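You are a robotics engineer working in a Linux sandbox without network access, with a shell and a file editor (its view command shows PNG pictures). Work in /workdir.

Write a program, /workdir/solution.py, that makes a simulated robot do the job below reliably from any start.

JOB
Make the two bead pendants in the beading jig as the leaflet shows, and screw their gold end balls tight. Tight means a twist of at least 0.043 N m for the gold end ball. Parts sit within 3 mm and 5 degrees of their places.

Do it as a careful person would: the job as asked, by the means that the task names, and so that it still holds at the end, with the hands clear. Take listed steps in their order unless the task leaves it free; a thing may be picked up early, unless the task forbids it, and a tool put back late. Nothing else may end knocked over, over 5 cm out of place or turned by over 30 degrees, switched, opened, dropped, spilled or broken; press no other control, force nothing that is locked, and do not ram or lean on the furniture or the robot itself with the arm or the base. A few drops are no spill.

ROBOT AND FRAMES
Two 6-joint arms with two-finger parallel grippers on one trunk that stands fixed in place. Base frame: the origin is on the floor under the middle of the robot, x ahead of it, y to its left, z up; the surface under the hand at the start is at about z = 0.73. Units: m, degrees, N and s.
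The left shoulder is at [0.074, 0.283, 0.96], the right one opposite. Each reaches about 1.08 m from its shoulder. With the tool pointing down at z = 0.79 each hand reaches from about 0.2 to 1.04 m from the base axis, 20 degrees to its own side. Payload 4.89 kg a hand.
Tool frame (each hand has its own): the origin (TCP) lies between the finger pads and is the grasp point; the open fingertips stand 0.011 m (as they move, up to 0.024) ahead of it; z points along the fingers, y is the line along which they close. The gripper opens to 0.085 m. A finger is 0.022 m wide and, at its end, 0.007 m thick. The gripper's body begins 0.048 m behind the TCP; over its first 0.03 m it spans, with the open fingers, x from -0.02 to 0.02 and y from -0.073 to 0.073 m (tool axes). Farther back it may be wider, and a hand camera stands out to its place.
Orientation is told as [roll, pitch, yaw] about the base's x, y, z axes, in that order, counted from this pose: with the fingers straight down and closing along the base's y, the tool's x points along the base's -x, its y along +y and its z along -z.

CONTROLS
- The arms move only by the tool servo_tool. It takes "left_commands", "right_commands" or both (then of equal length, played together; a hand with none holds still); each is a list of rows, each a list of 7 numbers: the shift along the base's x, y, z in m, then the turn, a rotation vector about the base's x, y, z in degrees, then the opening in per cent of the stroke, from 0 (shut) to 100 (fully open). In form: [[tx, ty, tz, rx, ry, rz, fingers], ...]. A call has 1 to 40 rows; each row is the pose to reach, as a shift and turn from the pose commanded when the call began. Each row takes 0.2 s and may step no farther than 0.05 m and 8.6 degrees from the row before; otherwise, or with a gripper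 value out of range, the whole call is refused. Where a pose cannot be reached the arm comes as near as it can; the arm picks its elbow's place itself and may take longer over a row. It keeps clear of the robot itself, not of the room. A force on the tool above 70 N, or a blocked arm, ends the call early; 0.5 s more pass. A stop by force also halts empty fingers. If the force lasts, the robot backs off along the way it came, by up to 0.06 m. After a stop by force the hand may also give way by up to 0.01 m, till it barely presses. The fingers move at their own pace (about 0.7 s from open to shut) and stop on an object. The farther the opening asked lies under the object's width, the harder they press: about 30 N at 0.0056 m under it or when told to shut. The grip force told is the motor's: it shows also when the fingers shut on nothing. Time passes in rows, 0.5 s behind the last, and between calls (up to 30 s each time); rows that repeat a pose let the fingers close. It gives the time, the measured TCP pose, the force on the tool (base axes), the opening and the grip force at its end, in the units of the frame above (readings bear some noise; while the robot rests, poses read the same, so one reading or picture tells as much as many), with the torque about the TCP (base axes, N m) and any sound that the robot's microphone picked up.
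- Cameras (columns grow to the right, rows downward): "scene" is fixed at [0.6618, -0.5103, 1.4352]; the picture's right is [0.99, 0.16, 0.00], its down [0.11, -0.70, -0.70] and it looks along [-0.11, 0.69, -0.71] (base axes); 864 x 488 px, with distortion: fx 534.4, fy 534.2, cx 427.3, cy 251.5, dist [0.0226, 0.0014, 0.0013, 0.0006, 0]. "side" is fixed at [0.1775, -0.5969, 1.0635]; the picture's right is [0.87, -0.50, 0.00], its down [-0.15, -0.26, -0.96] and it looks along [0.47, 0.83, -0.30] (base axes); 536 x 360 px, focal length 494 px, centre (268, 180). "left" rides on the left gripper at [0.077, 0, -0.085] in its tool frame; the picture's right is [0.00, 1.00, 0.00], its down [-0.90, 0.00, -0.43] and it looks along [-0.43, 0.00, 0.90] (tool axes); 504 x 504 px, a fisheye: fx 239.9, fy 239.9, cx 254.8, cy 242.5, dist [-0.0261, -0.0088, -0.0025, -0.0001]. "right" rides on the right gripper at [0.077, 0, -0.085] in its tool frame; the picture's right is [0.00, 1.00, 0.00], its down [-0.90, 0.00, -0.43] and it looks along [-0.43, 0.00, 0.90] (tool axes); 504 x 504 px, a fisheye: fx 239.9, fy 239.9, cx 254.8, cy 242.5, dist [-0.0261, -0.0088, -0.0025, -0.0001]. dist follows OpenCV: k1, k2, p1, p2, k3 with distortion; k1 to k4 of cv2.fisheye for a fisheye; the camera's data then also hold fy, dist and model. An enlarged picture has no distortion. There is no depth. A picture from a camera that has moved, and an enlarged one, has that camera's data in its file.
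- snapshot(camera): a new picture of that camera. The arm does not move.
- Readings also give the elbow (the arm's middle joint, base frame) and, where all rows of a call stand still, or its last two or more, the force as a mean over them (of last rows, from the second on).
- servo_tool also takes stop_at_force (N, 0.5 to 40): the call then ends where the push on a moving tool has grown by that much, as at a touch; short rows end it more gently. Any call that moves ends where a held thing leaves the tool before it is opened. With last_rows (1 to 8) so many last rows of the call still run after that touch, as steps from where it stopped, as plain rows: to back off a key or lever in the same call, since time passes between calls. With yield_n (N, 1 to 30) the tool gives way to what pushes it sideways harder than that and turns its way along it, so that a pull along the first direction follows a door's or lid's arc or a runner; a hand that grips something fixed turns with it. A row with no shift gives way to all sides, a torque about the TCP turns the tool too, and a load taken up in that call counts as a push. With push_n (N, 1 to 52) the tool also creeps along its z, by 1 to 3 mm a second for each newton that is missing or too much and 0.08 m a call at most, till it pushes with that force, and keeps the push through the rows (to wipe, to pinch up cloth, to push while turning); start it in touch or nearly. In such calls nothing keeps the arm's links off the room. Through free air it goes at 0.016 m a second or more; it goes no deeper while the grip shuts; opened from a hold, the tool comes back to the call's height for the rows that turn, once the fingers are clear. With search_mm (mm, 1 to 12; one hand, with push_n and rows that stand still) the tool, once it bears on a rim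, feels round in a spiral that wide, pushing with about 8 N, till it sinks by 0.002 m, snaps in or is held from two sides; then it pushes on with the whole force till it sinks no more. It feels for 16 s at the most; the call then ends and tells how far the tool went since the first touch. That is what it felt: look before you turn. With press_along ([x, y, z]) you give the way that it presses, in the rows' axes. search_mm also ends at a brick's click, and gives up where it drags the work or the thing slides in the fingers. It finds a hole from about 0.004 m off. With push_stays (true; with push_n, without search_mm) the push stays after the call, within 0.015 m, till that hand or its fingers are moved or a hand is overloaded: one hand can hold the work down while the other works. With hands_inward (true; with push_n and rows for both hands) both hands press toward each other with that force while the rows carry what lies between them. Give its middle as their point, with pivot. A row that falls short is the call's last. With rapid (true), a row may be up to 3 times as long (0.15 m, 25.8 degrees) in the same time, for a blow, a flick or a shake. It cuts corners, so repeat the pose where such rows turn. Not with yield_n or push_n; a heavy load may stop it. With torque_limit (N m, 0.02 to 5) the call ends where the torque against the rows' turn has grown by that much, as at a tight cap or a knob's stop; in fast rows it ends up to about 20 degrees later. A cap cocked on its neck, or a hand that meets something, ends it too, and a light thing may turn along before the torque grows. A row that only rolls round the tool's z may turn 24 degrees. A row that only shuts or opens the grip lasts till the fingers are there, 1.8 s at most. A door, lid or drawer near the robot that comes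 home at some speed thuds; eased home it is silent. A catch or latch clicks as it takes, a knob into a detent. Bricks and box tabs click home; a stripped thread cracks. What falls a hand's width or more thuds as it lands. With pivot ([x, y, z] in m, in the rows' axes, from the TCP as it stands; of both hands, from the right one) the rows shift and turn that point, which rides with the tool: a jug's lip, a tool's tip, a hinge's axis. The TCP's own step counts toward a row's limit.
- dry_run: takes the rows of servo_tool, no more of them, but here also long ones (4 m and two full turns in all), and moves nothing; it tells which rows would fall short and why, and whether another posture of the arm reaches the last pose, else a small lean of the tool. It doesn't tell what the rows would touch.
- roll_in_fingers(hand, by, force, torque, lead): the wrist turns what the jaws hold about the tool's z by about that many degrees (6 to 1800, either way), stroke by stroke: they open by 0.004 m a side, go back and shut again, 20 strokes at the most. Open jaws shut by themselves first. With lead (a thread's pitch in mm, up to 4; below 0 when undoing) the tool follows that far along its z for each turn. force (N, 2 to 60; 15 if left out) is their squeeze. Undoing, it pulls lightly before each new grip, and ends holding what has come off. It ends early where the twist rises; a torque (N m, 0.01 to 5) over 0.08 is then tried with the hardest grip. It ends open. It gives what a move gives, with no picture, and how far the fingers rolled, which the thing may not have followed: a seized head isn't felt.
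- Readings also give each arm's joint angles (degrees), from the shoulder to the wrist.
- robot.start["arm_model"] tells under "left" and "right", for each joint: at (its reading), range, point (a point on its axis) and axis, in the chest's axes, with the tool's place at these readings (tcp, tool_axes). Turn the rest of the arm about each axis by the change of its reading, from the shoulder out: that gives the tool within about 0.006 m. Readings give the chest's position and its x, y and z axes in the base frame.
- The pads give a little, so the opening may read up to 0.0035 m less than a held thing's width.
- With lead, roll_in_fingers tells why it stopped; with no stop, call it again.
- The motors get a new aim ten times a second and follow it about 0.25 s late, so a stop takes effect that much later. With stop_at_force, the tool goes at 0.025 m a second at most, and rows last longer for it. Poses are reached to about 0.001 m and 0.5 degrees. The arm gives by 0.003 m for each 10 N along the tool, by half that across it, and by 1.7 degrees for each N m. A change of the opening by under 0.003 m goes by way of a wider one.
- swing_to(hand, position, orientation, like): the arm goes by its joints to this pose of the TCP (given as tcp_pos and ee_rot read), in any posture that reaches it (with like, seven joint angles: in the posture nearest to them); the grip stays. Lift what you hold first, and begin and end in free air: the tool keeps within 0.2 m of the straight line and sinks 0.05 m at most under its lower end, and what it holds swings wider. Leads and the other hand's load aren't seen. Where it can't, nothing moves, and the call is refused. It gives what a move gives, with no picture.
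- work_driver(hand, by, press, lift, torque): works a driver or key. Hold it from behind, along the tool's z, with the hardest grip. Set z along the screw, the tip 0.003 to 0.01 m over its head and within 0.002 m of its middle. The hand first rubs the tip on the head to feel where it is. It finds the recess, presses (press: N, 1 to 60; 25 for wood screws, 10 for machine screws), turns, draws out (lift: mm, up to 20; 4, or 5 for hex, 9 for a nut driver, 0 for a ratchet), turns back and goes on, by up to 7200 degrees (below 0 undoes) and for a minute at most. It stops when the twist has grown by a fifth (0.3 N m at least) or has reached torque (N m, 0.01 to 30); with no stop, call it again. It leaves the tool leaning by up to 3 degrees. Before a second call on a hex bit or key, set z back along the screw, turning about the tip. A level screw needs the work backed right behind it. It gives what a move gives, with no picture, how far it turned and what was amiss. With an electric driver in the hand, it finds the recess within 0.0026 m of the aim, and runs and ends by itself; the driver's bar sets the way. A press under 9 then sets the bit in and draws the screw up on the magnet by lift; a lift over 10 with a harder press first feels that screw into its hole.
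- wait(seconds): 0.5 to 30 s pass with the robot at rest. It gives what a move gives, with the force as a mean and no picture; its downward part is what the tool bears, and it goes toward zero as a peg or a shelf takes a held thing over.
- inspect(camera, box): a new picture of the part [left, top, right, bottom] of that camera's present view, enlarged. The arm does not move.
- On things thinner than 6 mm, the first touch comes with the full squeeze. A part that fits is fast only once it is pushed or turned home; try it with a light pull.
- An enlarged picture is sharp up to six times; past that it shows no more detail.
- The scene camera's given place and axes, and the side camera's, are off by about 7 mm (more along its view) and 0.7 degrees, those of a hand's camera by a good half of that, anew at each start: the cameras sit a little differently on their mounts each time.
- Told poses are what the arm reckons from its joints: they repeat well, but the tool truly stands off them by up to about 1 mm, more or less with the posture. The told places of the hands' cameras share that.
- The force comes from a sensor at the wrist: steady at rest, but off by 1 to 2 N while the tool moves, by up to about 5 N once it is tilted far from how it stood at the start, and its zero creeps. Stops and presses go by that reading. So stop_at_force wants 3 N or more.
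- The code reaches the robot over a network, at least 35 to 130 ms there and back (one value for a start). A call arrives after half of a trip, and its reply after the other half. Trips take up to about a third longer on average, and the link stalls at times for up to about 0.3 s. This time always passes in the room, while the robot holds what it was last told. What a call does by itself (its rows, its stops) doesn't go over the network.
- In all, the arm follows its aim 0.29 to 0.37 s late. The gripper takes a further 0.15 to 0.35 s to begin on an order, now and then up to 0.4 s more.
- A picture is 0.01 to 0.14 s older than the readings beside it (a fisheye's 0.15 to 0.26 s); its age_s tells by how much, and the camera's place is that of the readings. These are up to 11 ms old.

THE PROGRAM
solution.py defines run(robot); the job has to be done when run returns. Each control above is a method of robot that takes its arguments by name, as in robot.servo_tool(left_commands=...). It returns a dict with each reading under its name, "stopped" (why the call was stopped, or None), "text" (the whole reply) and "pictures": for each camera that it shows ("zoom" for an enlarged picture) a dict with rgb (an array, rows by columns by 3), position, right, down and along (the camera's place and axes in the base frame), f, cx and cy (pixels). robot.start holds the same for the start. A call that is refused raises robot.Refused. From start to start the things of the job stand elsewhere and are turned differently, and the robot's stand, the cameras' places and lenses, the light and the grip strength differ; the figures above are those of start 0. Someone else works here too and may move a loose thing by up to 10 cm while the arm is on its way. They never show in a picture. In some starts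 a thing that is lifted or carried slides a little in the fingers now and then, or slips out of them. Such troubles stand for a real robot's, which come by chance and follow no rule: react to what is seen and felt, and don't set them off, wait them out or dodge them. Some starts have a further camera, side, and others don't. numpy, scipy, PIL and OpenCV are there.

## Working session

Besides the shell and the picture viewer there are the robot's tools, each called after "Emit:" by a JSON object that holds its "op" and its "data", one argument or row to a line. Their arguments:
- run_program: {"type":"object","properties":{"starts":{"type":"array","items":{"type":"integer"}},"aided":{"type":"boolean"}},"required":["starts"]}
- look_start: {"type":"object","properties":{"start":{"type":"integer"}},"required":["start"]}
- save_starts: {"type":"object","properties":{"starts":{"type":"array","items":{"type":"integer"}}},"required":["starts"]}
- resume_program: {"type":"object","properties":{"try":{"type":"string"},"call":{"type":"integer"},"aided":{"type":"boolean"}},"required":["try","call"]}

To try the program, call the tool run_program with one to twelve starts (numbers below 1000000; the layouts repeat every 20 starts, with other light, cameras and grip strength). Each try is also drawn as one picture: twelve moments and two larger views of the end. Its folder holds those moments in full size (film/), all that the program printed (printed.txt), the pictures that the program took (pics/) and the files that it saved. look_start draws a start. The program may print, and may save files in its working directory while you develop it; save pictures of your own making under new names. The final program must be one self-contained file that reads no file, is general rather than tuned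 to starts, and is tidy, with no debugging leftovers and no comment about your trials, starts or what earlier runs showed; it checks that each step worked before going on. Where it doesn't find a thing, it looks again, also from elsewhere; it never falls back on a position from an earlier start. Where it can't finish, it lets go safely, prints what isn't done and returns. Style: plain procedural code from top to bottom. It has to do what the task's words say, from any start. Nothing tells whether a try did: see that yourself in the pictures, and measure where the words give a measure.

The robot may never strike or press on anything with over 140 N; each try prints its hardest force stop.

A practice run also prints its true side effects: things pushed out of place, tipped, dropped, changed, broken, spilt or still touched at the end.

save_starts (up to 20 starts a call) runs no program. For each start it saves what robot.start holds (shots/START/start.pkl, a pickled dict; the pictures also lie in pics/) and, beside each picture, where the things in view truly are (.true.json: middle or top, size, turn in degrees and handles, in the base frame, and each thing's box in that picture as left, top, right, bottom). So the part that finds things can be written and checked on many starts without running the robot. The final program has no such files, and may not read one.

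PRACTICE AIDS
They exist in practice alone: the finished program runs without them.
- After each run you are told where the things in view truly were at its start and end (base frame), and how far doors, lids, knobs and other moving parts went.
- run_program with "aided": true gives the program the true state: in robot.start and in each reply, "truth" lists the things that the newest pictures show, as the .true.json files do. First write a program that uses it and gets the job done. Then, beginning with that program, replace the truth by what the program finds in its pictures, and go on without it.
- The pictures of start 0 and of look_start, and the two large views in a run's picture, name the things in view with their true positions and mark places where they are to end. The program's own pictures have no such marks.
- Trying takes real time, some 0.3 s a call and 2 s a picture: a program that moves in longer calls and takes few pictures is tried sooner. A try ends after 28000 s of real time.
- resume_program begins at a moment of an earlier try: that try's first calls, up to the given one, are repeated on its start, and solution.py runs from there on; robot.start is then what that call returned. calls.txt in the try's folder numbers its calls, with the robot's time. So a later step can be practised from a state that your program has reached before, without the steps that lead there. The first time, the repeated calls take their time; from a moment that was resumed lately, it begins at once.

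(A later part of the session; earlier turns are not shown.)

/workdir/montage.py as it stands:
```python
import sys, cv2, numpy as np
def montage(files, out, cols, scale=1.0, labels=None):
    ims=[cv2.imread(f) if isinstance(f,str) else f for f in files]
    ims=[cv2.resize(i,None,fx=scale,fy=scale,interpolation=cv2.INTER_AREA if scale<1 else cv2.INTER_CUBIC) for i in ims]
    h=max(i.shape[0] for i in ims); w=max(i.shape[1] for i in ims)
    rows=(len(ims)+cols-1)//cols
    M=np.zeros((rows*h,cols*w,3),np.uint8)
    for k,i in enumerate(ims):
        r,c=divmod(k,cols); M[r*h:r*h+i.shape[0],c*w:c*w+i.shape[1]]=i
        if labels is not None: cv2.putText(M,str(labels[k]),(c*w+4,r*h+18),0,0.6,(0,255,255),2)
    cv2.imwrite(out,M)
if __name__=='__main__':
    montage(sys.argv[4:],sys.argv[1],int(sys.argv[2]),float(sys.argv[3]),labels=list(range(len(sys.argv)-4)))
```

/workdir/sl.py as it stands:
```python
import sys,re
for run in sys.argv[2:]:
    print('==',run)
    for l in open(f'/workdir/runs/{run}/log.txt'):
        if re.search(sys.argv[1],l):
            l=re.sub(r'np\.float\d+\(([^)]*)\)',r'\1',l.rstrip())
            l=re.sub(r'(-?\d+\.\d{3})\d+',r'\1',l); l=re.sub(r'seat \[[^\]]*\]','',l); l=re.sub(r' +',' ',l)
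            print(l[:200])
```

```bash
cd /workdir && python3 sl.py 'DROPPED|RESET|study|Stopped|NOT THERE|BLOCKED|EMPTY|LOW LOOK|  tip|second view|Traceback|Error|in place.*False' 024_start60 024_start61 | cut -c1-190
```

```text
== 024_start60
[116 142] DROPPED silver 1 9 [ 0.475 -0.188 0.881 ] truth [([0.503, -0.133, 0.735], 0), ([0.525, -0.137, 0.735], 0)]
[118 143] in place silver False 0.279 [-2.568 -0.786 0. ]
[131 160] study silver [ 0.524 -0.137 0.735 ] 0 0 0.81 [True, True, True] TRUE silver [0.525, -0.137, 0.735] tilt 0 yaw -70.0
[164 208] DROPPED black 2 4 [ 0.549 -0.069 0.881 ] truth [([0.6, 0.005, 0.736], 0)]
[166 209] in place black False 0.238 [-3.637 -0.361 0. ]
[178 226] study black [0.600 0.004 0.736] 0 0 0.62 [True, True, True] TRUE black [0.6, 0.005, 0.736] tilt 0 yaw -179.0
[178 226] RESET black [0.600 0.004 0.736] 0 0 0.62 [ 0 10] [ 0 10] [-0.006 0. 0.018] [ 0.458 -0.004 0.738 ] room 0.003 0.046 TRUE black [0.6, 0.005, 0.736] tilt 0 yaw -179.0
[181 237] tip [-0.126 -0.480 -0.2 ] [0.0, -0.1, 10.0] 0.026
[185 248] tip [-0.327 0.197 -0.2 ] [0.0, -0.1, 10.0] 0.014
[195 263] study black [ 0.458 -0.004 0.736] 0 0 0.78 [True, True, True] TRUE black [0.458, -0.003, 0.736] tilt 0 yaw 161.0
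[227 308] DROPPED teal 1 4 [0.503 0.103 0.881 ] truth [([0.571, 0.049, 0.738], 90), ([0.741, -0.01, 0.737], 0)]
[229 310] in place teal False 0.206 [-2.138 1.609 0. ]
[236 316] second view teal [0.571 0.049 0.737] 0.88 0.6 TRUE teal b [0.571, 0.049, 0.738] tilt 90 yaw -35.0
[243 328] study teal [ 0.741 -0.011 0.737 ] 0 0 0.74 [True, True, True] TRUE teal b [0.741, -0.01, 0.737] tilt 0 yaw 67.0
[265 365] study teal [ 0.741 -0.011 0.737 ] 0 0 0.75 [True, True, True] TRUE teal b [0.741, -0.011, 0.737] tilt 0 yaw 67.0
[298 411] DROPPED orange 1 4 [0.706 0.176 0.881 ] truth [([0.741, 0.09, 0.738], 0)]
[300 412] in place orange False 0.204 [-3.655 1.614 0. ]
[313 429] study orange [0.741 0.089 0.738 ] 0 0 0.93 [True, True, True] TRUE orange [0.741, 0.09, 0.738] tilt 0 yaw 91.0
[347 476] DROPPED cream 3 8 [ 0.685 -0.174 0.881 ] truth [([0.635, -0.183, 0.74], 47)]
[349 477] in place cream False 0.161 [-3.918 0.605 0. ]
[374 492] second view cream [ 0.633 -0.183 0.740] 0.66 0.6 TRUE cream [0.635, -0.183, 0.74] tilt 47 yaw -37.0
[381 503] study cream [ 0.633 -0.183 0.741] 48 120 0.61 [True, True, True] TRUE cream [0.635, -0.183, 0.74] tilt 47 yaw -37.0
[381 503] RESET cream [ 0.633 -0.183 0.741] 48 120 0.61 [0 0] [ 0 -120] [0. 0. 0.013] [ 0.458 -0.024 0.741] room 0.038 0.047 TRUE cream [0.635, -0.183, 0.74] tilt 47 yaw -37.0
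[383 512] tip [ 0.058 -0.409 25.8 ] [-0.1, 0.1, 0.2] 0.032
[392 527] study cream [ 0.633 -0.183 0.741] 48 120 0.6 [True, True, True] TRUE cream [0.635, -0.183, 0.74] tilt 47 yaw -37.0
[392 527] RESET cream [ 0.633 -0.183 0.741] 48 120 0.6 [ 0 -70] [ 0 120] [0. 0. 0.013] [ 0.458 -0.024 0.741] room 0.003 0.041 TRUE cream [0.635, -0.183, 0.74] tilt 47 yaw -37.0
[395 540] tip [-0.699 -0.19 0. ] [0.0, -0.1, -70.2] 0.033
[399 556] tip [-0.436 -0.244 -0.1 ] [-0.2, 0.0, 119.9] 0.019
[409 574] study cream [ 0.457 -0.025 0.741] 48 -60 0.75 [True, True, True] TRUE cream [0.458, -0.024, 0.74] tilt 47 yaw 151.0
[409 574] RESET cream [ 0.457 -0.025 0.741] 48 -60 0.75 [-15 -60] [33 0] [0. 0. 0.016] [ 0.438 -0.004 0.743] room 0.045 0.045 TRUE cream [0.458, -0.024, 0.74] tilt 47 yaw 151.0
[412 588] tip [ 0.333 -0.203 -0.081] [-0.1, -15.0, -60.0] 0.032
[416 600] tip [ 0.030 -0.244 0.180] [0.2, 33.2, 0.1] 0.02
[426 615] study cream [ 0.436 -0.004 0.739 ] 0 0 0.92 [True, True, True] TRUE cream [0.437, -0.004, 0.739] tilt 0 yaw -159.0
[459 662] DROPPED red 6 7 [0.660 0.316 0.881 ] truth [([0.758, 0.236, 0.741], 90)]
[461 663] in place red False 0.143 [-3.283 0.815 0. ]
[468 668] second view red [0.759 0.233 0.742] 0.49 2.8 TRUE red me [0.758, 0.236, 0.741] tilt 90 yaw 45.0
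[475 680] study red [0.758 0.235 0.741] 90 -40 0.55 [True, True, True] TRUE red me [0.758, 0.236, 0.741] tilt 90 yaw 45.0
[475 680] RESET red [0.758 0.235 0.741] 90 -40 0.55 [-15 -40] [55 0] [0. 0. 0.016] [0.398 0.235 0.744] room 0.055 0.027 TRUE red me [0.758, 0.236, 0.741] tilt 90 yaw 45.0
[478 692] tip [-0.104 -0.475 4.123] [-0.1, -14.9, -40.0] 0.034
[487 709] study red [0.758 0.235 0.741] 90 -40 0.55 [True, True, True] TRUE red me [0.758, 0.236, 0.741] tilt 90 yaw 45.0
[487 709] RESET red [0.758 0.235 0.741] 90 -40 0.55 [ 0 30] [ 0 70] [0. 0. 0.013] [0.458 0.235 0.741] room 0.003 0.046 TRUE red me [0.758, 0.236, 0.741] tilt 90 yaw 45.0
[490 720] tip [-0.224 0.049 0.3 ] [0.1, 0.0, 30.1] 0.034
[494 733] tip [-0.036 -0.244 0.4 ] [-0.1, 0.0, 70.0] 0.021
[504 749] study red [0.458 0.235 0.739] 0 0 0.47 [False, False, False] TRUE red me [0.458, 0.236, 0.741] tilt 90 yaw 82.0
[504 749] NOT THERE red [0.458 0.235] None
[511 756] second view red [0.457 0.234 0.741] 0.46 0.9 TRUE red me [0.458, 0.236, 0.741] tilt 90 yaw 82.0
[518 766] study red [0.458 0.235 0.739] 0 0 0.47 [False, False, False] TRUE red me [0.458, 0.236, 0.741] tilt 90 yaw 82.0
[518 766] NOT THERE red [0.457 0.234] None
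[525 773] second view red [0.457 0.235 0.741] 0.71 1.3 TRUE red me [0.458, 0.236, 0.741] tilt 90 yaw 82.0
[532 783] study red [0.457 0.234 0.741] 90 60 0.53 [False, False, False] TRUE red me [0.458, 0.236, 0.741] tilt 90 yaw 82.0
[532 783] NOT THERE red [0.457 0.235] None
[539 790] second view red [0.457 0.235 0.741] 0.45 0.4 TRUE red me [0.458, 0.236, 0.741] tilt 90 yaw 82.0
[546 802] study red [0.457 0.235 0.741] 90 60 0.53 [False, False, False] TRUE red me [0.458, 0.236, 0.741] tilt 90 yaw 82.0
[546 802] NOT THERE red [0.457 0.235 ] None
[554 809] second view red [0.457 0.234 0.741] 0.43 0.7 TRUE red me [0.458, 0.236, 0.741] tilt 90 yaw 82.0
[561 820] study red [0.457 0.235 0.741] 90 60 0.53 [False, False, False] TRUE red me [0.458, 0.236, 0.741] tilt 90 yaw 82.0
[561 820] NOT THERE red [0.457 0.234] None
[569 828] second view red [0.458 0.234 0.741] 0.73 0.9 TRUE red me [0.458, 0.236, 0.741] tilt 90 yaw 82.0
[576 839] study red [0.457 0.234 0.741] 90 60 0.53 [False, False, False] TRUE red me [0.458, 0.236, 0.741] tilt 90 yaw 82.0
[576 839] NOT THERE red [0.458 0.234] None
[583 845] second view red [0.457 0.234 0.741] 0.74 1.2 TRUE red me [0.458, 0.236, 0.741] tilt 90 yaw 82.0
[590 858] study red [0.458 0.234 0.741] 90 80 0.52 [False, False, False] TRUE red me [0.458, 0.236, 0.741] tilt 90 yaw 82.0
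[590 858] NOT THERE red [0.457 0.234] None
[597 864] second view red [0.457 0.235 0.741] 0.74 0.9 TRUE red me [0.458, 0.236, 0.741] tilt 90 yaw 82.0
[604 875] study red [0.457 0.234 0.741] 90 60 0.52 [False, False, False] TRUE red me [0.458, 0.236, 0.741] tilt 90 yaw 82.0
[604 875] NOT THERE red [0.457 0.235] None
[611 882] second view red [0.458 0.235 0.741] 0.44 0.4 TRUE red me [0.458, 0.236, 0.741] tilt 90 yaw 82.0
[611 882] Stopped no red bead was found that could be picked up
[618 893] study teal [0.571 0.048 0.737] 90 60 0.7 [True, True, True] TRUE teal b [0.571, 0.049, 0.738] tilt 90 yaw -35.0
[618 893] RESET teal [0.571 0.048 0.737] 90 60 0.7 [-15 60] [55 0] [0. 0. 0.020] [ 0.458 -0.044 0.742] room 0.005 0.025 TRUE teal b [0.571, 0.049, 0.738] tilt 90 yaw -35.0
[621 903] tip [-0.112 -0.109 0.242] [0.2, -14.9, 60.1] 0.026
[625 916] tip [-0.222 -0.344 -0.576] [0.3, 55.0, 0.4] 0.015
[635 931] study teal [ 0.462 -0.044 0.737 ] 0 0 0.72 [True, True, True] TRUE teal b [0.463, -0.043, 0.737] tilt 180 yaw -21.0
[647 950] DROPPED teal 2 7 [ 0.462 -0.044 0.881 ] truth [([0.533, 0.027, 0.737], 180), ([0.638, 0.132, 0.78], 0)]
[649 951] in place teal False 0.159 [-1.994 3.184 0. ]
[662 967] study teal [0.533 0.026 0.737 ] 0 0 0.69 [True, True, True] TRUE teal b [0.533, 0.027, 0.737] tilt 180 yaw -34.0
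[694 1012] DROPPED blue 3 4 [ 0.669 -0.044 0.881 ] truth [([0.644, 0.043, 0.769], 0)]
[696 1013] in place blue False 0.151 [ 1.330 -0.200 0. ]
[1111 1180] Stopped no blue bead was found that could be picked up
[1125 1204] DROPPED silver 6 8 [ 0.502 -0.133 0.881 ] truth [([0.549, 0.062, 0.737], 90), ([0.639, 0.132, 0.768], 0)]
[1127 1205] in place silver False 0.223 [-3.385 0.202 0. ]
[1135 1211] second view silver [0.549 0.062 0.736] 0.42 0.9 TRUE silver [0.549, 0.062, 0.737] tilt 90 yaw -96.0
[1142 1222] study silver [0.549 0.061 0.736] 90 0 0.51 [True, True, True] TRUE silver [0.549, 0.062, 0.737] tilt 90 yaw -96.0
[1142 1222] RESET silver [0.549 0.061 0.736] 90 0 0.51 [-15 0] [55 0] [0. 0. 0.021] [ 0.438 -0.044 0.742] room 0.024 0.027 TRUE silver [0.549, 0.062, 0.737] tilt 90 yaw -96.0
[1145 1232] tip [ 0.263 -0.159 0.570] [0.2, -15.0, 0.0] 0.025
[1149 1245] tip [ 0.222 -0.244 -0.276] [0.3, 55.0, 0.6] 0.013
[1159 1260] study silver [ 0.442 -0.045 0.735 ] 0 0 0.86 [True, True, True] TRUE silver [0.443, -0.044, 0.735] tilt 0 yaw -158.0
[1191 1305] DROPPED gold 6 8 [ 0.453 -0.105 0.881 ] truth [([0.549, 0.119, 0.737], 0), ([0.575, 0.087, 0.736], 88)]
[1193 1306] in place gold False 0.201 [-0.931 0.204 0. ]
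[1201 1312] second view gold [0.574 0.086 0.736] 0.91 0.6 TRUE gold e [0.575, 0.087, 0.736] tilt 88 yaw 92.0
[1208 1322] study gold [0.549 0.118 0.737 ] 0 0 0.94 [True, True, True] TRUE gold e [0.549, 0.119, 0.737] tilt 0 yaw -76.0
[1287 1486] study gold [0.575 0.086 0.736] 90 0 0.96 [True, True, True] TRUE gold e [0.575, 0.087, 0.736] tilt 88 yaw 92.0
[1287 1486] RESET gold [0.575 0.086 0.736] 90 0 0.96 [-15 0] [55 0] [0. 0. 0.021] [ 0.418 -0.064 0.742] room 0.018 0.041 TRUE gold e [0.575, 0.087, 0.736] tilt 88 yaw 92.0
[1290 1497] tip [-0.016 -0.381 -0.226] [-0.1, -15.3, 0.0] 0.025
[1294 1509] tip [ 0.240 0.055 -0.576] [0.3, 55.0, 0.5] 0.012
[1304 1524] study gold [ 0.422 -0.064 0.737 ] 0 0 0.95 [True, True, True] TRUE gold e [0.422, -0.063, 0.737] tilt 0 yaw 68.0
[1316 1543] DROPPED gold 1 7 [ 0.422 -0.065 0.881 ] truth [([0.638, 0.132, 0.837], 0), ([0.428, -0.09, 0.736], 90)]
[1318 1545] in place gold False 0.018 [-1.382 1.199 0. ]
[1345 1562] second view gold [ 0.428 -0.089 0.736] 0.95 0.6 TRUE gold e [0.428, -0.09, 0.736] tilt 90 yaw 147.0
[1352 1574] study gold [ 0.428 -0.090 0.736] 90 240 0.86 [True, True, True] TRUE gold e [0.428, -0.09, 0.736] tilt 90 yaw 147.0
[1352 1574] RESET gold [ 0.428 -0.090 0.736] 90 240 0.86 [0 0] [ 0 120] [0. 0. 0.018] [ 0.418 -0.084 0.738] room 0.156 0.120 TRUE gold e [0.428, -0.09, 0.736] tilt 90 yaw 147.0
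[1355 1584] tip [-0.173 -0.074 0.2 ] [0.0, 0.0, 0.2] 0.026
[1359 1598] tip [-0.036 -0.344 0.3 ] [0.2, 0.0, 119.9] 0.013
[1369 1616] study gold [ 0.417 -0.085 0.736] 90 30 0.95 [True, True, True] TRUE gold e [0.418, -0.084, 0.736] tilt 90 yaw -60.0
[1369 1616] RESET gold [ 0.417 -0.085 0.736] 90 30 0.95 [-15 30] [55 0] [0. 0. 0.021] [ 0.398 -0.084 0.742] room 0.144 0.043 TRUE gold e [0.418, -0.084, 0.736] tilt 90 yaw -60.0
[1372 1626] tip [ 0.535 -0.081 0.373] [-0.3, -14.8, 30.1] 0.025
[1376 1639] tip [ 0.640 -0.144 0.023] [-0.6, 55.1, -0.3] 0.012
[1386 1654] study gold [ 0.403 -0.085 0.737 ] 0 0 0.95 [True, True, True] TRUE gold e [0.404, -0.084, 0.737] tilt 0 yaw -157.0
== 024_start61
[105 127] EMPTY 0.0
[127 150] DROPPED silver 3 4 [0.513 0.131 0.881 ] truth [([0.469, 0.127, 0.735], 0), ([0.506, 0.059, 0.735], 0)]
[129 152] in place silver False 0.261 [-2.557 -0.593 0. ]
[141 165] study silver [0.468 0.126 0.735 ] 0 0 0.84 [True, True, True] TRUE silver [0.469, 0.127, 0.735] tilt 0 yaw 69.0
[177 212] DROPPED black 1 7 [ 0.565 -0.178 0.881 ] truth [([0.573, -0.157, 0.736], 0)]
[179 213] in place black False 0.181 [-0.644 -1.197 0. ]
[196 230] study black [ 0.573 -0.157 0.736] 0 0 0.7 [True, True, True] TRUE black [0.573, -0.157, 0.736] tilt 0 yaw -114.0
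[230 277] DROPPED teal 2 7 [0.402 0.233 0.881 ] truth [([0.631, 0.219, 0.737], 0), ([0.531, 0.189, 0.738], 90)]
[232 278] in place teal False 0.227 [-3.863 0.992 0. ]
[240 284] second view teal [0.530 0.189 0.737] 0.82 0.3 TRUE teal b [0.531, 0.189, 0.738] tilt 90 yaw 88.0
[247 294] study teal [0.631 0.219 0.737 ] 0 0 0.75 [True, True, True] TRUE teal b [0.631, 0.219, 0.737] tilt 0 yaw 61.0
[279 339] DROPPED orange 3 4 [0.512 0.016 0.881 ] truth [([0.572, -0.052, 0.739], 90)]
[281 341] in place orange False 0.186 [-3.448 1.195 0. ]
[301 351] second view orange [ 0.571 -0.051 0.739] 0.68 0.8 TRUE orange [0.572, -0.052, 0.739] tilt 90 yaw -126.0
[308 362] study orange [ 0.571 -0.052 0.739] 90 60 0.62 [True, True, True] TRUE orange [0.572, -0.052, 0.739] tilt 90 yaw -126.0
[308 362] RESET orange [ 0.571 -0.052 0.739] 90 60 0.62 [0 0] [ 0 -60] [0. 0. 0.015] [0.417 0.016 0.739] room 0.012 0.042 TRUE orange [0.572, -0.052, 0.739] tilt 90 yaw -126.0
[311 373] tip [ 0.330 -0.602 0.1 ] [-0.1, 0.1, -0.2] 0.030
[315 385] tip [ 0.447 -0.099 0. ] [0.1, 0.1, -60.2] 0.019
[325 401] study orange [0.417 0.016 0.739] 90 0 0.63 [True, True, True] TRUE orange [0.418, 0.016, 0.739] tilt 90 yaw 171.0
[325 401] RESET orange [0.417 0.016 0.739] 90 0 0.63 [-15 0] [55 0] [0. 0. 0.018] [0.397 0.276 0.743] room 0.041 0.046 TRUE orange [0.418, 0.016, 0.739] tilt 90 yaw 171.0
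[328 412] tip [ 0.323 -0.480 0.085 ] [0.0, -15.1, 0.0] 0.030
[332 424] tip [ 0.354 0.400 -0.776] [0.3, 55.1, 0.3] 0.016
[342 440] study orange [0.399 0.276 0.739] 90 0 0.66 [True, True, True] TRUE orange [0.4, 0.276, 0.739] tilt 90 yaw 179.0
[342 440] RESET orange [0.399 0.276 0.739] 90 0 0.66 [-15 0] [55 0] [0. 0. 0.018] [0.397 0.276 0.743] room 0.112 0.046 TRUE orange [0.4, 0.276, 0.739] tilt 90 yaw 179.0
[345 450] tip [0.087 0.174 0.085 ] [0.2, -15.0, 0.2] 0.031
[349 462] tip [ 0.354 0.200 -0.176] [0.2, 54.9, 0.4] 0.016
[359 478] study orange [0.400 0.276 0.739] 90 0 0.65 [True, True, True] TRUE orange [0.401, 0.277, 0.739] tilt 90 yaw 1.0
[359 478] RESET orange [0.400 0.276 0.739] 90 0 0.65 [-15 0] [55 0] [0. 0. 0.018] [0.397 0.276 0.743] room 0.112 0.046 TRUE orange [0.401, 0.277, 0.739] tilt 90 yaw 1.0
[362 489] tip [ 0.041 -0.083 -0.015 ] [0.2, -15.1, 0.0] 0.030
[366 502] tip [ 0.154 -0.099 -0.176] [0.4, 54.8, 0.3] 0.016
[376 517] study orange [0.399 0.275 0.739] 90 0 0.67 [True, True, True] TRUE orange [0.401, 0.276, 0.739] tilt 90 yaw -1.0
[376 517] RESET orange [0.399 0.275 0.739] 90 0 0.67 [-15 0] [55 0] [0. 0. 0.018] [0.397 0.276 0.743] room 0.112 0.046 TRUE orange [0.401, 0.276, 0.739] tilt 90 yaw -1.0
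[379 527] tip [ 0.152 -0.229 0.085 ] [-0.1, -15.1, 0.2] 0.030
[383 540] tip [ 0.354 0.100 -0.076] [0.2, 55.2, 0.4] 0.016
[393 556] study orange [0.400 0.276 0.739] 90 0 0.65 [True, True, True] TRUE orange [0.401, 0.277, 0.739] tilt 90 yaw 176.0
[393 556] RESET orange [0.400 0.276 0.739] 90 0 0.65 [-15 0] [55 0] [0. 0. 0.018] [0.397 0.276 0.743] room 0.112 0.046 TRUE orange [0.401, 0.277, 0.739] tilt 90 yaw 176.0
[396 567] tip [ 0.079 -0.202 0.285 ] [-0.1, -15.1, -0.1] 0.030
[400 580] tip [ 0.354 0.500 -0.376] [0.1, 54.8, 0.0] 0.016
[410 596] study orange [0.400 0.276 0.739] 90 0 0.65 [True, True, True] TRUE orange [0.401, 0.277, 0.739] tilt 90 yaw -180.0
[410 596] RESET orange [0.400 0.276 0.739] 90 0 0.65 [-15 0] [55 0] [0. 0. 0.018] [0.397 0.276 0.743] room 0.112 0.046 TRUE orange [0.401, 0.277, 0.739] tilt 90 yaw -180.0
[413 606] tip [ 0.309 0.211 -0.015 ] [0.2, -15.2, 0.2] 0.030
[417 619] tip [ 0.354 -0.199 -0.576] [0.0, 55.0, 0.1] 0.016
[427 635] study orange [0.400 0.276 0.739] 90 0 0.65 [True, True, True] TRUE orange [0.401, 0.276, 0.739] tilt 90 yaw 0.0
[427 635] RESET orange [0.400 0.276 0.739] 90 0 0.65 [-15 0] [55 0] [0. 0. 0.018] [0.397 0.276 0.743] room 0.112 0.046 TRUE orange [0.401, 0.276, 0.739] tilt 90 yaw 0.0
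[430 645] tip [-0.186 -0.304 -0.015 ] [-0.1, -14.9, 0.2] 0.030
[434 658] tip [ 0.154 0.100 -0.076] [-0.3, 54.9, -0.1] 0.016
[444 672] study orange [0.400 0.277 0.739] 90 0 0.67 [True, True, True] TRUE orange [0.401, 0.277, 0.739] tilt 90 yaw 0.0
[444 672] RESET orange [0.400 0.277 0.739] 90 0 0.67 [-15 0] [55 0] [0. 0. 0.018] [0.397 0.276 0.743] room 0.112 0.046 TRUE orange [0.401, 0.277, 0.739] tilt 90 yaw 0.0
[447 683] tip [ 0.311 0.026 -0.415 ] [0.0, -14.9, 0.0] 0.031
[451 696] tip [0.554 0.200 0.123] [0.2, 55.1, 0.2] 0.016
[461 712] study orange [0.400 0.276 0.739] 90 0 0.67 [True, True, True] TRUE orange [0.401, 0.277, 0.739] tilt 90 yaw 180.0
[461 712] RESET orange [0.400 0.276 0.739] 90 0 0.67 [-15 0] [55 0] [0. 0. 0.018] [0.397 0.276 0.743] room 0.111 0.046 TRUE orange [0.401, 0.277, 0.739] tilt 90 yaw 180.0
[464 722] tip [0.277 0.001 0.085 ] [0.0, -15.0, 0.1] 0.030
[468 735] tip [ 0.154 0.000 -0.276] [-0.3, 55.1, -0.2] 0.016
[471 739] Stopped no orange bead was found that could be picked up
[485 758] DROPPED cream 3 5 [ 0.537 -0.030 0.881 ] truth [([0.578, -0.045, 0.74], 133)]
[487 759] in place cream False 0.156 [-1.738 2.993 0. ]
[494 765] second view cream [ 0.577 -0.043 0.740] 0.77 0.9 TRUE cream [0.578, -0.045, 0.74] tilt 133 yaw -71.0
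[501 777] study cream [ 0.577 -0.044 0.741] 48 75 0.69 [True, True, True] TRUE cream [0.578, -0.045, 0.74] tilt 133 yaw -71.0
[501 777] RESET cream [ 0.577 -0.044 0.741] 48 75 0.69 [-15 75] [33 0] [-0.006 0. 0.018] [0.417 0.076 0.740] room 0.003 0.044 TRUE cream [0.578, -0.045, 0.74] tilt 133 yaw -71.0
[504 787] tip [-0.218 0.343 0.171 ] [-0.2, -15.0, 74.9] 0.032
[508 799] tip [ 0.400 -0.199 -0.38 ] [0.1, 33.1, -0.2] 0.019
[518 814] study cream [0.416 0.076 0.739 ] 0 0 0.82 [True, True, True]
[550 859] DROPPED red 3 5 [ 0.478 -0.038 0.881 ] truth [([0.536, 0.136, 0.741], 131)]
[552 860] in place red False 0.146 [-2.161 -0.799 0. ]
[563 866] second view red [0.535 0.135 0.742] 0.63 1.2 TRUE red me [0.536, 0.136, 0.741] tilt 131 yaw -72.0
[570 879] study red [0.534 0.135 0.742] 48 75 0.61 [True, True, True] TRUE red me [0.536, 0.136, 0.741] tilt 131 yaw -72.0
[570 879] RESET red [0.534 0.135 0.742] 48 75 0.61 [-15 75] [33 0] [0. 0. 0.015] [0.437 0.176 0.744] room 0.013 0.047 TRUE red me [0.536, 0.136, 0.741] tilt 131 yaw -72.0
[573 888] tip [0.160 0.181 0.382] [0.1, -15.1, 75.1] 0.034
[577 901] tip [-0.317 0.300 -0.019] [0.0, 33.0, 0.2] 0.021
[587 915] study red [0.436 0.177 0.739] 0 0 0.76 [True, True, True] TRUE red me [0.437, 0.177, 0.739] tilt 180 yaw -158.0
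[612 954] study teal [0.530 0.189 0.737] 90 0 0.68 [True, True, True] TRUE teal b [0.531, 0.189, 0.738] tilt 90 yaw 88.0
[612 954] RESET teal [0.530 0.189 0.737] 90 0 0.68 [ 0 -10] [ 0 -10] [-0.006 0. 0.017] [0.457 0.196 0.738] room 0.002 0.042 TRUE teal b [0.531, 0.189, 0.738] tilt 90 yaw 88.0
[614 965] tip [ 0.170 -0.068 12.5 ] [-0.4, -0.1, -9.7] 0.026
[623 981] study teal [0.530 0.189 0.737] 90 0 0.68 [True, True, True] TRUE teal b [0.531, 0.189, 0.738] tilt 90 yaw 88.0
[623 981] RESET teal [0.530 0.189 0.737] 90 0 0.68 [ 0 90] [ 0 90] [0. 0. 0.017] [0.417 0.196 0.738] room 0.000 0.046 TRUE teal b [0.531, 0.189, 0.738] tilt 90 yaw 88.0
[626 991] tip [-0.232 0.172 0.1 ] [0.0, 0.1, 89.9] 0.027
[630 1003] tip [0.047 0.000 0.7 ] [0.0, 0.1, 89.9] 0.014
[640 1018] study teal [0.417 0.196 0.737] 90 0 0.72 [True, True, True] TRUE teal b [0.418, 0.197, 0.738] tilt 90 yaw 90.0
[640 1018] RESET teal [0.417 0.196 0.737] 90 0 0.72 [-15 0] [55 0] [0. 0. 0.020] [ 0.417 -0.063 0.742] room 0.034 0.042 TRUE teal b [0.418, 0.197, 0.738] tilt 90 yaw 90.0
[643 1029] tip [-0.016 0.082 0.142] [0.1, -14.8, -0.1] 0.026
[647 1041] tip [ 0.262 0.200 -0.276] [0.0, 54.7, 0.0] 0.015
[657 1057] study teal [ 0.421 -0.063 0.737 ] 0 0 0.67 [True, True, True] TRUE teal b [0.422, -0.063, 0.737] tilt 180 yaw 157.0
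[669 1076] DROPPED teal 3 8 [ 0.421 -0.063 0.881 ] truth [([0.639, 0.132, 0.78], 0), ([0.565, 0.008, 0.737], 180)]
[671 1077] in place teal False 0.163 [-1.543 2.593 0. ]
[683 1091] study teal [0.564 0.008 0.737 ] 0 0 0.67 [True, True, True] TRUE teal b [0.565, 0.008, 0.737] tilt 180 yaw -132.0
[716 1134] DROPPED blue 2 6 [ 0.638 -0.158 0.881 ] truth [([0.74, 0.016, 0.738], 90)]
[718 1136] in place blue False 0.167 [-2.199 -0.585 0. ]
[730 1142] second view blue [0.74 0.016 0.738] 0.8 0.3 TRUE blue b [0.74, 0.016, 0.738] tilt 90 yaw 6.0
[737 1153] study blue [0.740 0.016 0.738] 90 -80 0.55 [False, False, False] TRUE blue b [0.74, 0.016, 0.738] tilt 90 yaw 6.0
[737 1153] NOT THERE blue [0.74 0.016] None
[751 1160] second view blue [0.739 0.016 0.738] 0.55 0.7 TRUE blue b [0.74, 0.016, 0.738] tilt 90 yaw 6.0
[758 1170] study blue [0.74 0.016 0.738] 90 -80 0.54 [False, False, False] TRUE blue b [0.74, 0.016, 0.738] tilt 90 yaw 6.0
[758 1170] NOT THERE blue [0.739 0.016] None
[772 1177] second view blue [0.739 0.016 0.738] 0.56 0.4 TRUE blue b [0.74, 0.016, 0.738] tilt 90 yaw 6.0
[779 1189] study blue [0.740 0.016 0.738] 90 -80 0.54 [False, False, False] TRUE blue b [0.74, 0.016, 0.738] tilt 90 yaw 6.0
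[779 1189] NOT THERE blue [0.739 0.016 ] None
[793 1196] second view blue [0.739 0.016 0.738] 0.54 1.7 TRUE blue b [0.74, 0.016, 0.738] tilt 90 yaw 6.0
[800 1207] study blue [0.740 0.016 0.738] 90 -80 0.55 [True, True, True] TRUE blue b [0.74, 0.016, 0.738] tilt 90 yaw 6.0
[800 1207] RESET blue [0.740 0.016 0.738] 90 -80 0.55 [-15 -80] [55 0] [0. 0. 0.019] [ 0.417 -0.063 0.743] room 0.017 0.042 TRUE blue b [0.74, 0.016, 0.738] tilt 90 yaw 6.0
[803 1220] tip [-0.251 -0.252 7.205] [0.1, -15.0, -80.1] 0.028
[812 1234] study blue [0.739 0.016 0.738] 90 -80 0.54 [False, False, False] TRUE blue b [0.74, 0.016, 0.738] tilt 90 yaw 6.0
[812 1234] NOT THERE blue [0.740 0.016] None
[826 1241] second view blue [0.740 0.016 0.738] 0.56 1.2 TRUE blue b [0.74, 0.016, 0.738] tilt 90 yaw 6.0
[833 1252] study blue [0.74 0.016 0.738] 90 -80 0.55 [False, False, False] TRUE blue b [0.74, 0.016, 0.738] tilt 90 yaw 6.0
[833 1252] NOT THERE blue [0.740 0.016] None
[847 1259] second view blue [0.739 0.016 0.738] 0.69 0.7 TRUE blue b [0.74, 0.016, 0.738] tilt 90 yaw 6.0
[854 1271] study blue [0.740 0.015 0.738] 90 -80 0.54 [False, False, False] TRUE blue b [0.74, 0.016, 0.738] tilt 90 yaw 6.0
[854 1271] NOT THERE blue [0.739 0.016] None
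[868 1278] second view blue [0.739 0.016 0.738] 0.67 0.8 TRUE blue b [0.74, 0.016, 0.738] tilt 90 yaw 6.0
[875 1289] study blue [0.740 0.016 0.738] 90 -80 0.54 [False, False, False] TRUE blue b [0.74, 0.016, 0.738] tilt 90 yaw 6.0
[875 1289] NOT THERE blue [0.739 0.016] None
[889 1297] second view blue [0.739 0.016 0.738] 0.53 0.8 TRUE blue b [0.74, 0.016, 0.738] tilt 90 yaw 6.0
[896 1308] study blue [0.740 0.016 0.738] 90 -80 0.55 [False, False, False] TRUE blue b [0.74, 0.016, 0.738] tilt 90 yaw 6.0
[896 1308] NOT THERE blue [0.739 0.016] None
[910 1316] second view blue [0.74 0.016 0.738] 0.55 1.4 TRUE blue b [0.74, 0.016, 0.738] tilt 90 yaw 6.0
[917 1326] study blue [0.739 0.015 0.738] 90 -80 0.56 [True, True, True] TRUE blue b [0.74, 0.016, 0.738] tilt 90 yaw 6.0
[917 1326] RESET blue [0.739 0.015 0.738] 90 -80 0.56 [ 0 10] [ 0 90] [0. 0. 0.016] [ 0.457 -0.003 0.740] room 0.002 0.042 TRUE blue b [0.74, 0.016, 0.738] tilt 90 yaw 6.0
[920 1337] tip [ 0.525 -0.047 0.2 ] [-0.3, 0.0, 9.9] 0.029
[924 1350] tip [-0.052 0.300 -0.3 ] [0.0, 0.0, 90.2] 0.017
[927 1354] Stopped no blue bead was found that could be picked up
[941 1373] DROPPED silver 1 4 [0.506 0.058 0.881 ] truth [([0.638, 0.132, 0.768], 0), ([0.534, 0.075, 0.735], 0)]
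[943 1374] in place silver False 0.328 [-4.032 -0.002 0. ]
[956 1389] study silver [0.534 0.075 0.735 ] 0 0 0.75 [True, True, True] TRUE silver [0.534, 0.075, 0.735] tilt 0 yaw -90.0
[988 1431] DROPPED gold 2 5 [ 0.614 -0.037 0.881 ] truth [([0.618, -0.054, 0.736], 88), ([0.594, 0.158, 0.737], 0)]
[990 1432] in place gold False 0.165 [-2.301 0.993 0. ]
[998 1438] second view gold [ 0.617 -0.053 0.736] 0.97 0.5 TRUE gold e [0.618, -0.054, 0.736] tilt 88 yaw -10.0
[1005 1448] study gold [0.594 0.158 0.737 ] 0 0 0.94 [True, True, True] TRUE gold e [0.594, 0.158, 0.737] tilt 0 yaw -91.0
[1005 1448] RESET gold [0.594 0.158 0.737 ] 0 0 0.94 [ 0 10] [ 0 10] [-0.006 0. 0.018] [0.457 0.156 0.738] room 0.002 0.041 TRUE gold e [0.594, 0.158, 0.737] tilt 0 yaw -91.0
[1008 1459] tip [-0.109 -0.411 -0.4 ] [-0.1, 0.3, 10.2] 0.025
[1012 1470] tip [0.256 0.242 0.1 ] [-0.2, 0.0, 10.1] 0.013
[1022 1485] study gold [0.458 0.156 0.737 ] 0 0 0.95 [True, True, True] TRUE gold e [0.458, 0.157, 0.737] tilt 0 yaw -97.0
[1087 1629] NOT THERE gold [ 0.795 -0.081] None
[1107 1650] study gold [ 0.617 -0.054 0.736] 90 260 0.91 [True, True, True] TRUE gold e [0.618, -0.054, 0.736] tilt 88 yaw -10.0
[1107 1650] RESET gold [ 0.617 -0.054 0.736] 90 260 0.91 [0 0] [ 0 100] [0. 0. 0.018] [ 0.457 -0.083 0.738] room 0.009 0.050 TRUE gold e [0.618, -0.054, 0.736] tilt 88 yaw -10.0
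[1110 1662] tip [-0.035 0.025 0.2 ] [-0.1, 0.1, 0.3] 0.025
[1114 1675] tip [ 0.247 -0.299 0.2 ] [-0.1, -0.1, 99.8] 0.014
[1124 1691] study gold [ 0.457 -0.082 0.736] 90 10 0.92 [True, True, True] TRUE gold e [0.458, -0.082, 0.736] tilt 90 yaw 100.0
[1124 1691] RESET gold [ 0.457 -0.082 0.736] 90 10 0.92 [-15 10] [55 0] [0. 0. 0.021] [ 0.417 -0.103 0.742] room 0.042 0.038 TRUE gold e [0.458, -0.082, 0.736] tilt 90 yaw 100.0
[1127 1701] tip [ 0.395 -0.232 0.073] [-0.1, -15.0, 9.8] 0.025
[1131 1713] tip [ 0.625 -0.099 0.223] [0.1, 55.1, 0.3] 0.012
[1141 1729] study gold [ 0.423 -0.103 0.737 ] 0 0 0.95 [True, True, True] TRUE gold e [0.423, -0.104, 0.737] tilt 0 yaw 70.0
[1153 1747] DROPPED gold 5 7 [ 0.423 -0.103 0.881 ] truth [([0.58, 0.003, 0.737], 180), ([0.638, 0.132, 0.837], 0)]
[1155 1748] in place gold False 0.069 [-3.642 2.777 0. ]
[1174 1764] study gold [0.799 0.011 0.737 ] 0 0 0.35 [False, False, False] TRUE pendan [0.638, 0.06, 0.79] tilt 0 yaw -90.0
[1174 1764] NOT THERE gold [0.804 0.020] None
[1188 1771] second view gold [0.802 0.005 0.736] 0.7 12.7 TRUE pendan [0.638, 0.06, 0.79] tilt 0 yaw -90.0
[1190 1772] second view gold [ 0.794 -0.080 0.736] 0.76 12.0 TRUE green [0.613, -0.099, 0.738] tilt 0 yaw -90.0
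[1197 1784] study gold [0.581 0.003 0.737] 0 0 0.91 [True, True, True] TRUE gold e [0.58, 0.003, 0.737] tilt 180 yaw -67.0
[1201 1791] LOW LOOK FAILED False None
[1225 1812] study gold [0.580 0.003 0.737 ] 0 0 0.9 [True, True, True] TRUE gold e [0.58, 0.003, 0.737] tilt 180 yaw -67.0
[1250 1861] in place gold False 0.012 [-0.227 0.800 0. ]
[1260 1867] second view gold [0.740 0.036 0.736] 0.94 0.5 TRUE gold e [0.743, 0.038, 0.736] tilt 90 yaw -69.0
[1267 1878] study gold [0.742 0.037 0.736] 90 200 0.86 [True, True, True] TRUE gold e [0.743, 0.038, 0.736] tilt 90 yaw -69.0
[1267 1878] RESET gold [0.742 0.037 0.736] 90 200 0.86 [ 0 -70] [ 0 90] [-0.006 0. 0.018] [0.457 0.076 0.738] room 0.003 0.045 TRUE gold e [0.743, 0.038, 0.736] tilt 90 yaw -69.0
[1270 1890] tip [-0.001 0.130 6.3 ] [-0.1, 0.1, -70.1] 0.025
[1279 1904] study gold [0.742 0.037 0.736] 90 200 0.84 [True, True, True] TRUE gold e [0.743, 0.038, 0.736] tilt 90 yaw -69.0
[1279 1904] RESET gold [0.742 0.037 0.736] 90 200 0.84 [0 0] [ 0 120] [-0.003 0. 0.018] [0.457 0.076 0.738] room -0.002 0.042 TRUE gold e [0.743, 0.038, 0.736] tilt 90 yaw -69.0
[1282 1914] tip [ 0.148 -0.121 0.1 ] [0.0, 0.2, 0.2] 0.025
[1286 1928] tip [ 0.047 -0.301 0.1 ] [0.0, 0.1, 120.1] 0.012
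[1296 1945] study gold [0.457 0.074 0.736] 90 -60 0.93 [True, True, True] TRUE gold e [0.458, 0.075, 0.736] tilt 88 yaw 34.0
[1296 1945] RESET gold [0.457 0.074 0.736] 90 -60 0.93 [-15 -60] [55 0] [0. 0. 0.021] [ 0.417 -0.103 0.742] room 0.045 0.038 TRUE gold e [0.458, 0.075, 0.736] tilt 88 yaw 34.0
[1299 1958] tip [0.327 0.273 0.173] [-0.3, -15.0, -59.6] 0.025
[1303 1971] tip [-0.074 -0.399 0.623] [0.2, 54.8, 0.1] 0.012
[1313 1987] study gold [ 0.421 -0.104 0.737 ] 0 0 0.95 [True, True, True] TRUE gold e [0.421, -0.104, 0.737] tilt 0 yaw 158.0
```

```bash
cd /workdir && python3 sl.py 'DROPPED|RESET|Stopped|NOT THERE|BLOCKED|EMPTY|LOW LOOK|Traceback|Error' 024_start62 024_start63 | sed -e 's/truth//' | cut -c1-170 | awk '{k=$3" "$4" "$5; if (k==p && ($3=="NOT")) n++; else print; p=k}'
```

```text
== 024_start62
[109 138] DROPPED silver 8 9 [ 0.489 -0.084 0.881 ]  [([0.685, 0.113, 0.737], 90), ([0.576, 0.014, 0.735], 0)]
[161 204] DROPPED black 5 6 [0.651 0.247 0.881 ]  [([0.732, 0.077, 0.766], 0)]
[358 309] NOT THERE black [ 0.294 -0.150] None
[1114 858] Stopped no black bead was found that could be picked up
[1128 878] DROPPED teal 2 7 [0.720 0.380 0.881 ]  [([0.725, 0.299, 0.737], 0), ([0.633, 0.347, 0.737], 0)]
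[1145 896] RESET teal [0.725 0.299 0.737 ] 0 0 0.78 [0 0] [0 0] [0.006 0. 0.018] [0.558 0.296 0.738] room 0.005 0.041 TRUE teal b [0.725, 0.299, 0.737] tilt 0 yaw 106.0
[1194 979] DROPPED orange 3 4 [0.821 0.138 0.881 ]  [([0.758, -0.037, 0.738], 0)]
[1213 997] RESET orange [ 0.758 -0.036 0.738 ] 0 0 0.88 [ 0 -70] [ 0 -70] [0.006 0. 0.017] [ 0.558 -0.003 0.739] room 0.002 0.041 TRUE orange [0.758, -0.037, 0.738] tilt 
[1262 1084] DROPPED cream 2 6 [ 0.636 -0.044 0.881 ]  [([0.665, 0.007, 0.739], 0)]
[1309 1148] DROPPED red 4 6 [0.704 0.267 0.881 ]  [([-0.084, 0.275, 0.011], 49)]
[1726 1307] Stopped no red bead was found that could be picked up
[1740 1332] DROPPED teal 3 6 [0.634 0.347 0.881 ]  [([0.737, 0.133, 0.78], 0), ([0.686, 0.243, 0.737], 0)]
[1789 1394] DROPPED blue 1 4 [ 0.752 -0.019 0.881 ]  [([0.79, 0.062, 0.738], 90)]
[1858 1437] NOT THERE blue [0.789 0.061] None
[2068 1618] Stopped no blue bead was found that could be picked up
[2075 1630] RESET silver [0.685 0.112 0.736] 90 -80 0.59 [ 0 -10] [ 0 70] [0. 0. 0.018] [0.558 0.056 0.737] room 0.004 0.045 TRUE silver [0.685, 0.113, 0.737] tilt 90 yaw
[2092 1670] RESET silver [0.558 0.056 0.736] 90 -20 0.61 [-15 -20] [55 0] [0. 0. 0.021] [ 0.518 -0.063 0.742] room 0.051 0.041 TRUE silver [0.558, 0.056, 0.737] tilt 90 y
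[2121 1728] DROPPED silver 4 8 [ 0.523 -0.063 0.881 ]  [([0.623, 0.025, 0.735], 0), ([0.737, 0.132, 0.768], 0)]
[2168 1789] DROPPED gold 2 4 [0.632 0.106 0.881 ]  [([0.809, 0.06, 0.737], 0), ([0.685, 0.155, 0.736], 90)]
[2186 1808] RESET gold [0.808 0.060 0.737 ] 0 0 0.9 [0 0] [0 0] [0.006 0. 0.018] [0.558 0.056 0.738] room 0.004 0.080 TRUE gold e [0.809, 0.06, 0.737] tilt 0 yaw -79.0
[2287 2021] RESET gold [0.684 0.155 0.736] 90 170 0.81 [ 0 10] [ 0 -120] [0. 0. 0.018] [0.558 0.156 0.738] room 0.006 0.042 TRUE gold e [0.685, 0.155, 0.736] tilt 90 yaw 
[2304 2062] RESET gold [0.557 0.154 0.736] 90 60 0.94 [-15 60] [55 0] [0. 0. 0.021] [0.518 0.256 0.742] room 0.048 0.041 TRUE gold e [0.557, 0.155, 0.736] tilt 88 yaw -30
[2333 2119] DROPPED gold 3 8 [0.522 0.256 0.881 ]  [([0.738, 0.133, 0.837], 0), ([0.546, 0.263, 0.736], 88)]
[2349 2142] NOT THERE gold [ 0.905 -0.124] None
[2379 2172] RESET gold [0.546 0.262 0.736] 90 90 0.85 [-15 90] [55 0] [0. 0. 0.021] [0.538 0.276 0.742] room 0.065 0.043 TRUE gold e [0.546, 0.263, 0.736] tilt 88 yaw 1.0
[2400 2218] LOW LOOK FAILED False None
== 024_start63
[113 136] DROPPED silver 1 6 [ 0.529 -0.048 0.881 ]  [([0.572, 0.093, 0.735], 0), ([0.546, -0.014, 0.735], 180)]
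[162 198] DROPPED black 2 5 [ 0.546 -0.105 0.881 ]  [([0.59, -0.03, 0.736], 0)]
[209 261] DROPPED teal 2 6 [0.737 0.327 0.881 ]  [([0.699, 0.251, 0.737], 0), ([0.58, 0.015, 0.737], 0)]
[255 324] DROPPED orange 5 6 [0.481 0.238 0.881 ]  [([0.506, 0.006, 0.739], 90)]
[271 341] RESET orange [0.505 0.004 0.739] 90 60 0.59 [-15 60] [55 0] [0. 0. 0.018] [ 0.457 -0.044 0.743] room 0.008 0.014 TRUE orange [0.506, 0.006, 0.739] tilt 90 yaw 4
[288 381] RESET orange [ 0.460 -0.046 0.739] 90 -90 0.61 [-15 -90] [55 0] [-0.003 0. 0.019] [0.397 0.235 0.740] room 0.003 0.015 TRUE orange [0.462, -0.045, 0.739] tilt 9
[337 469] DROPPED cream 3 4 [0.725 0.186 0.881 ]  [([0.706, 0.396, 0.74], 90)]
[352 488] RESET cream [0.705 0.395 0.740] 90 0 0.57 [-15 0] [55 0] [0. 0. 0.017] [0.397 0.235 0.744] room 0.099 0.015 TRUE cream [0.706, 0.396, 0.74] tilt 90 yaw -7.0
[369 527] RESET cream [0.401 0.234 0.740] 90 -90 0.57 [-15 -90] [55 0] [0. 0. 0.017] [0.397 0.235 0.744] room 0.067 0.015 TRUE cream [0.401, 0.235, 0.74] tilt 90 yaw -1.0
[418 614] DROPPED red 3 4 [0.718 0.112 0.881 ]  [([0.766, 0.117, 0.741], 90)]
[439 636] NOT THERE red [0.764 0.116 ] None
[625 820] Stopped no red bead was found that could be picked up
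[641 838] DROPPED teal 2 4 [0.579 0.013 0.881 ]  [([0.638, 0.133, 0.78], 0), ([0.338, 0.086, 0.737], 0)]
[709 914] DROPPED blue 1 6 [ 0.438 -0.067 0.881 ]  [([0.451, -0.173, 0.739], 60)]
[745 944] RESET blue [ 0.450 -0.174 0.738] 90 70 0.57 [-15 70] [55 0] [0. 0. 0.019] [ 0.397 -0.104 0.743] room 0.121 0.043 TRUE blue b [0.451, -0.173, 0.739] tilt 60 yaw 
[762 984] RESET blue [ 0.391 -0.104 0.738] 90 10 0.63 [-15 10] [55 0] [0. 0. 0.019] [ 0.397 -0.104 0.743] room 0.134 0.043 TRUE blue b [0.393, -0.104, 0.738] tilt 90 yaw 
[811 1069] DROPPED silver 1 5 [ 0.545 -0.015 0.881 ]  [([0.638, 0.133, 0.768], 0), ([0.558, 0.005, 0.735], 180)]
[857 1126] DROPPED gold 3 4 [ 0.690 -0.012 0.881 ]  [([0.505, 0.048, 0.737], 0), ([0.762, 0.24, 0.736], 89)]
[947 1308] RESET gold [0.762 0.238 0.736] 90 120 0.79 [0 0] [ 0 -120] [0. 0. 0.018] [0.457 0.215 0.738] room 0.065 0.042 TRUE gold e [0.762, 0.24, 0.736] tilt 89 yaw -154
[964 1350] RESET gold [0.458 0.215 0.736] 90 0 0.92 [-15 0] [55 0] [0. 0. 0.021] [ 0.417 -0.064 0.742] room 0.061 0.041 TRUE gold e [0.459, 0.216, 0.736] tilt 88 yaw 85.0
[993 1408] DROPPED gold 6 7 [ 0.422 -0.064 0.881 ]  [([0.638, 0.132, 0.837], 0), ([0.577, -0.062, 0.736], 89)]
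[1008 1426] RESET gold [ 0.576 -0.063 0.736] 90 -40 0.96 [-15 -40] [55 0] [0. 0. 0.021] [ 0.417 -0.064 0.742] room 0.028 0.041 TRUE gold e [0.577, -0.062, 0.736] tilt 89 
```

```bash
cd /workdir && cat lib.py | head -70; cat ev7.py | head -60
```

```text
import glob,json,pickle,os
for _f in sorted(glob.glob('/workdir/src/[a-y]_*.py')): exec(compile(open(_f).read(),_f,'exec'))
np.set_printoptions(precision=4,suppress=True,linewidth=170)
from montage import montage
def truth(s):
    th={}
    for f in glob.glob(f'/workdir/shots/{s%20}/pics/*.true.json'):
        for t in json.load(open(f))['things']: th[(t['name'],tuple(t['centre']))]=t
    return list(th.values())
def calls(run):
    return pickle.load(open(f'/workdir/runs/{run}/calls.pkl','rb'))
def pic(run,L,i,fix=True):
    c=L[i]; name=list(c['cams'])[0]
    files=sorted([f for f in glob.glob(f'/workdir/runs/{run}/pics/*.png') if not os.path.basename(f).startswith('000_')],key=lambda f:int(os.path.basename(f).split('_')[0]))
    k=sum(len(x['cams']) for x in L[:i])
    assert files[k].endswith(name+'.png'),(files[k],name)
    p=dict(c['cams'][name],rgb=cv2.imread(files[k])[...,::-1].copy())
    h=c['kw']['camera']
    if not (fix and h in HANDS): return p
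    reading.update(c['reading'])
    if 'lens' in c: p['position']=in_room(h,c['lens'][h])
    return corrected(p,c['mount'][h])
def tagged(pattern,tag):
    for d in sorted(glob.glob('/workdir/runs/'+pattern)):
        run=os.path.basename(d)
        if not os.path.exists(d+'/calls.pkl'): continue
        L=calls(run)
        for i,c in enumerate(L):
            for t,k in c.get('dbg',[]):
                if t==tag: yield run,i,pic(run,L,i),k,c
def bgr(p): return p['rgb'][...,::-1].copy()
from lib import *
import sys,functools
from multiprocessing import Pool
cv2.setNumThreads(1)
truth=functools.cache(truth)
def work(a):
    run,i,p,xy,T=a
    point=at_height(xy,TABLE+0.008)
    t=min(T,key=lambda t:apart(t['centre'],xy),default=None); true=t['name'].split()[0] if t and apart(t['centre'],xy)<0.017 else None
    if not true: return None
    v=edge_view(p,point,0.036)
    astray.clear(); astray.add(true)
    got=name_beads(v,xy,0.016); fit=fit_bead([v],true,xy,0.016)
    hole=bead_outlines(v,true,fit['centre'],UP)[1:2]
    return dict(run=run,i=i,true=true,t=t,got=got,T=T,h=p['position'][2]-TABLE,fit=fit,col=bead_colour(v,fit),hole=best_shift(v,hole,0.0004)[0] if hole else 0,rgb=cv2.resize(np.uint8(v['rgb']),(200,200),interpolation=cv2.INTER_AREA))
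jobs=[]
for pat in sys.argv[1:]:
  for run,i,p,k,c in tagged(pat,'bead'):
    T=[t for t in c['reply'].get('truth') or [] if t['name'][-4:] in('bead','ball') and t['centre'][2]<0.745]
    jobs.append((run,i,p,np.array(k['xy'][:2]),T))
with Pool() as P: rows=[r for r in P.map(work,jobs,4) if r]
pickle.dump(rows,open('tmp/ev7.pkl','wb'))
np.set_printoptions(precision=2)
ims=[];lab=[];seen={}
for r in rows:
    wrong=[g for g in r['got'] if not any(t['name'].startswith(g['kind']) and apart(t['centre'],g['centre'])<0.004 for t in r['T']) and g['kind'] not in('green','purple')]
    miss=r['true'] not in [g['kind'] for g in r['got']]
    tl=min(r['t']['tilt'],180-r['t']['tilt']) if r['true']!='gold' else r['t']['tilt']
    bad=not miss and abs(r['fit']['tilt']-tl)>20
    if wrong or miss or bad:
        key=(r['run'],r['true'],tuple(np.round(r['t']['centre'],2)),round(r['h'],2))
        seen[key]=seen.get(key,0)+1
        if seen[key]>1: continue
        ims.append(r['rgb'][...,::-1].copy()); lab.append(f"{len(ims)-1} {r['true'][:3]}>"+' '.join(f"{g['kind'][:3]}" for g in r['got']))
        print(r['run'][-2:],r['i'],lab[-1],'h %.2f'%r['h'],'true tilt',r['t']['tilt'],'fit %.2f tilt %d err %.1f'%(r['fit']['score'],r['fit']['tilt'],1000*apart(r['fit']['centre'],r['t']['centre'])),'hsv/top',np.array(r['col']),'hole %.2f'%r['hole'])
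print(len(rows),len(ims))
if ims: montage(ims[:48],'tmp/m1.png',8,1,lab)
```

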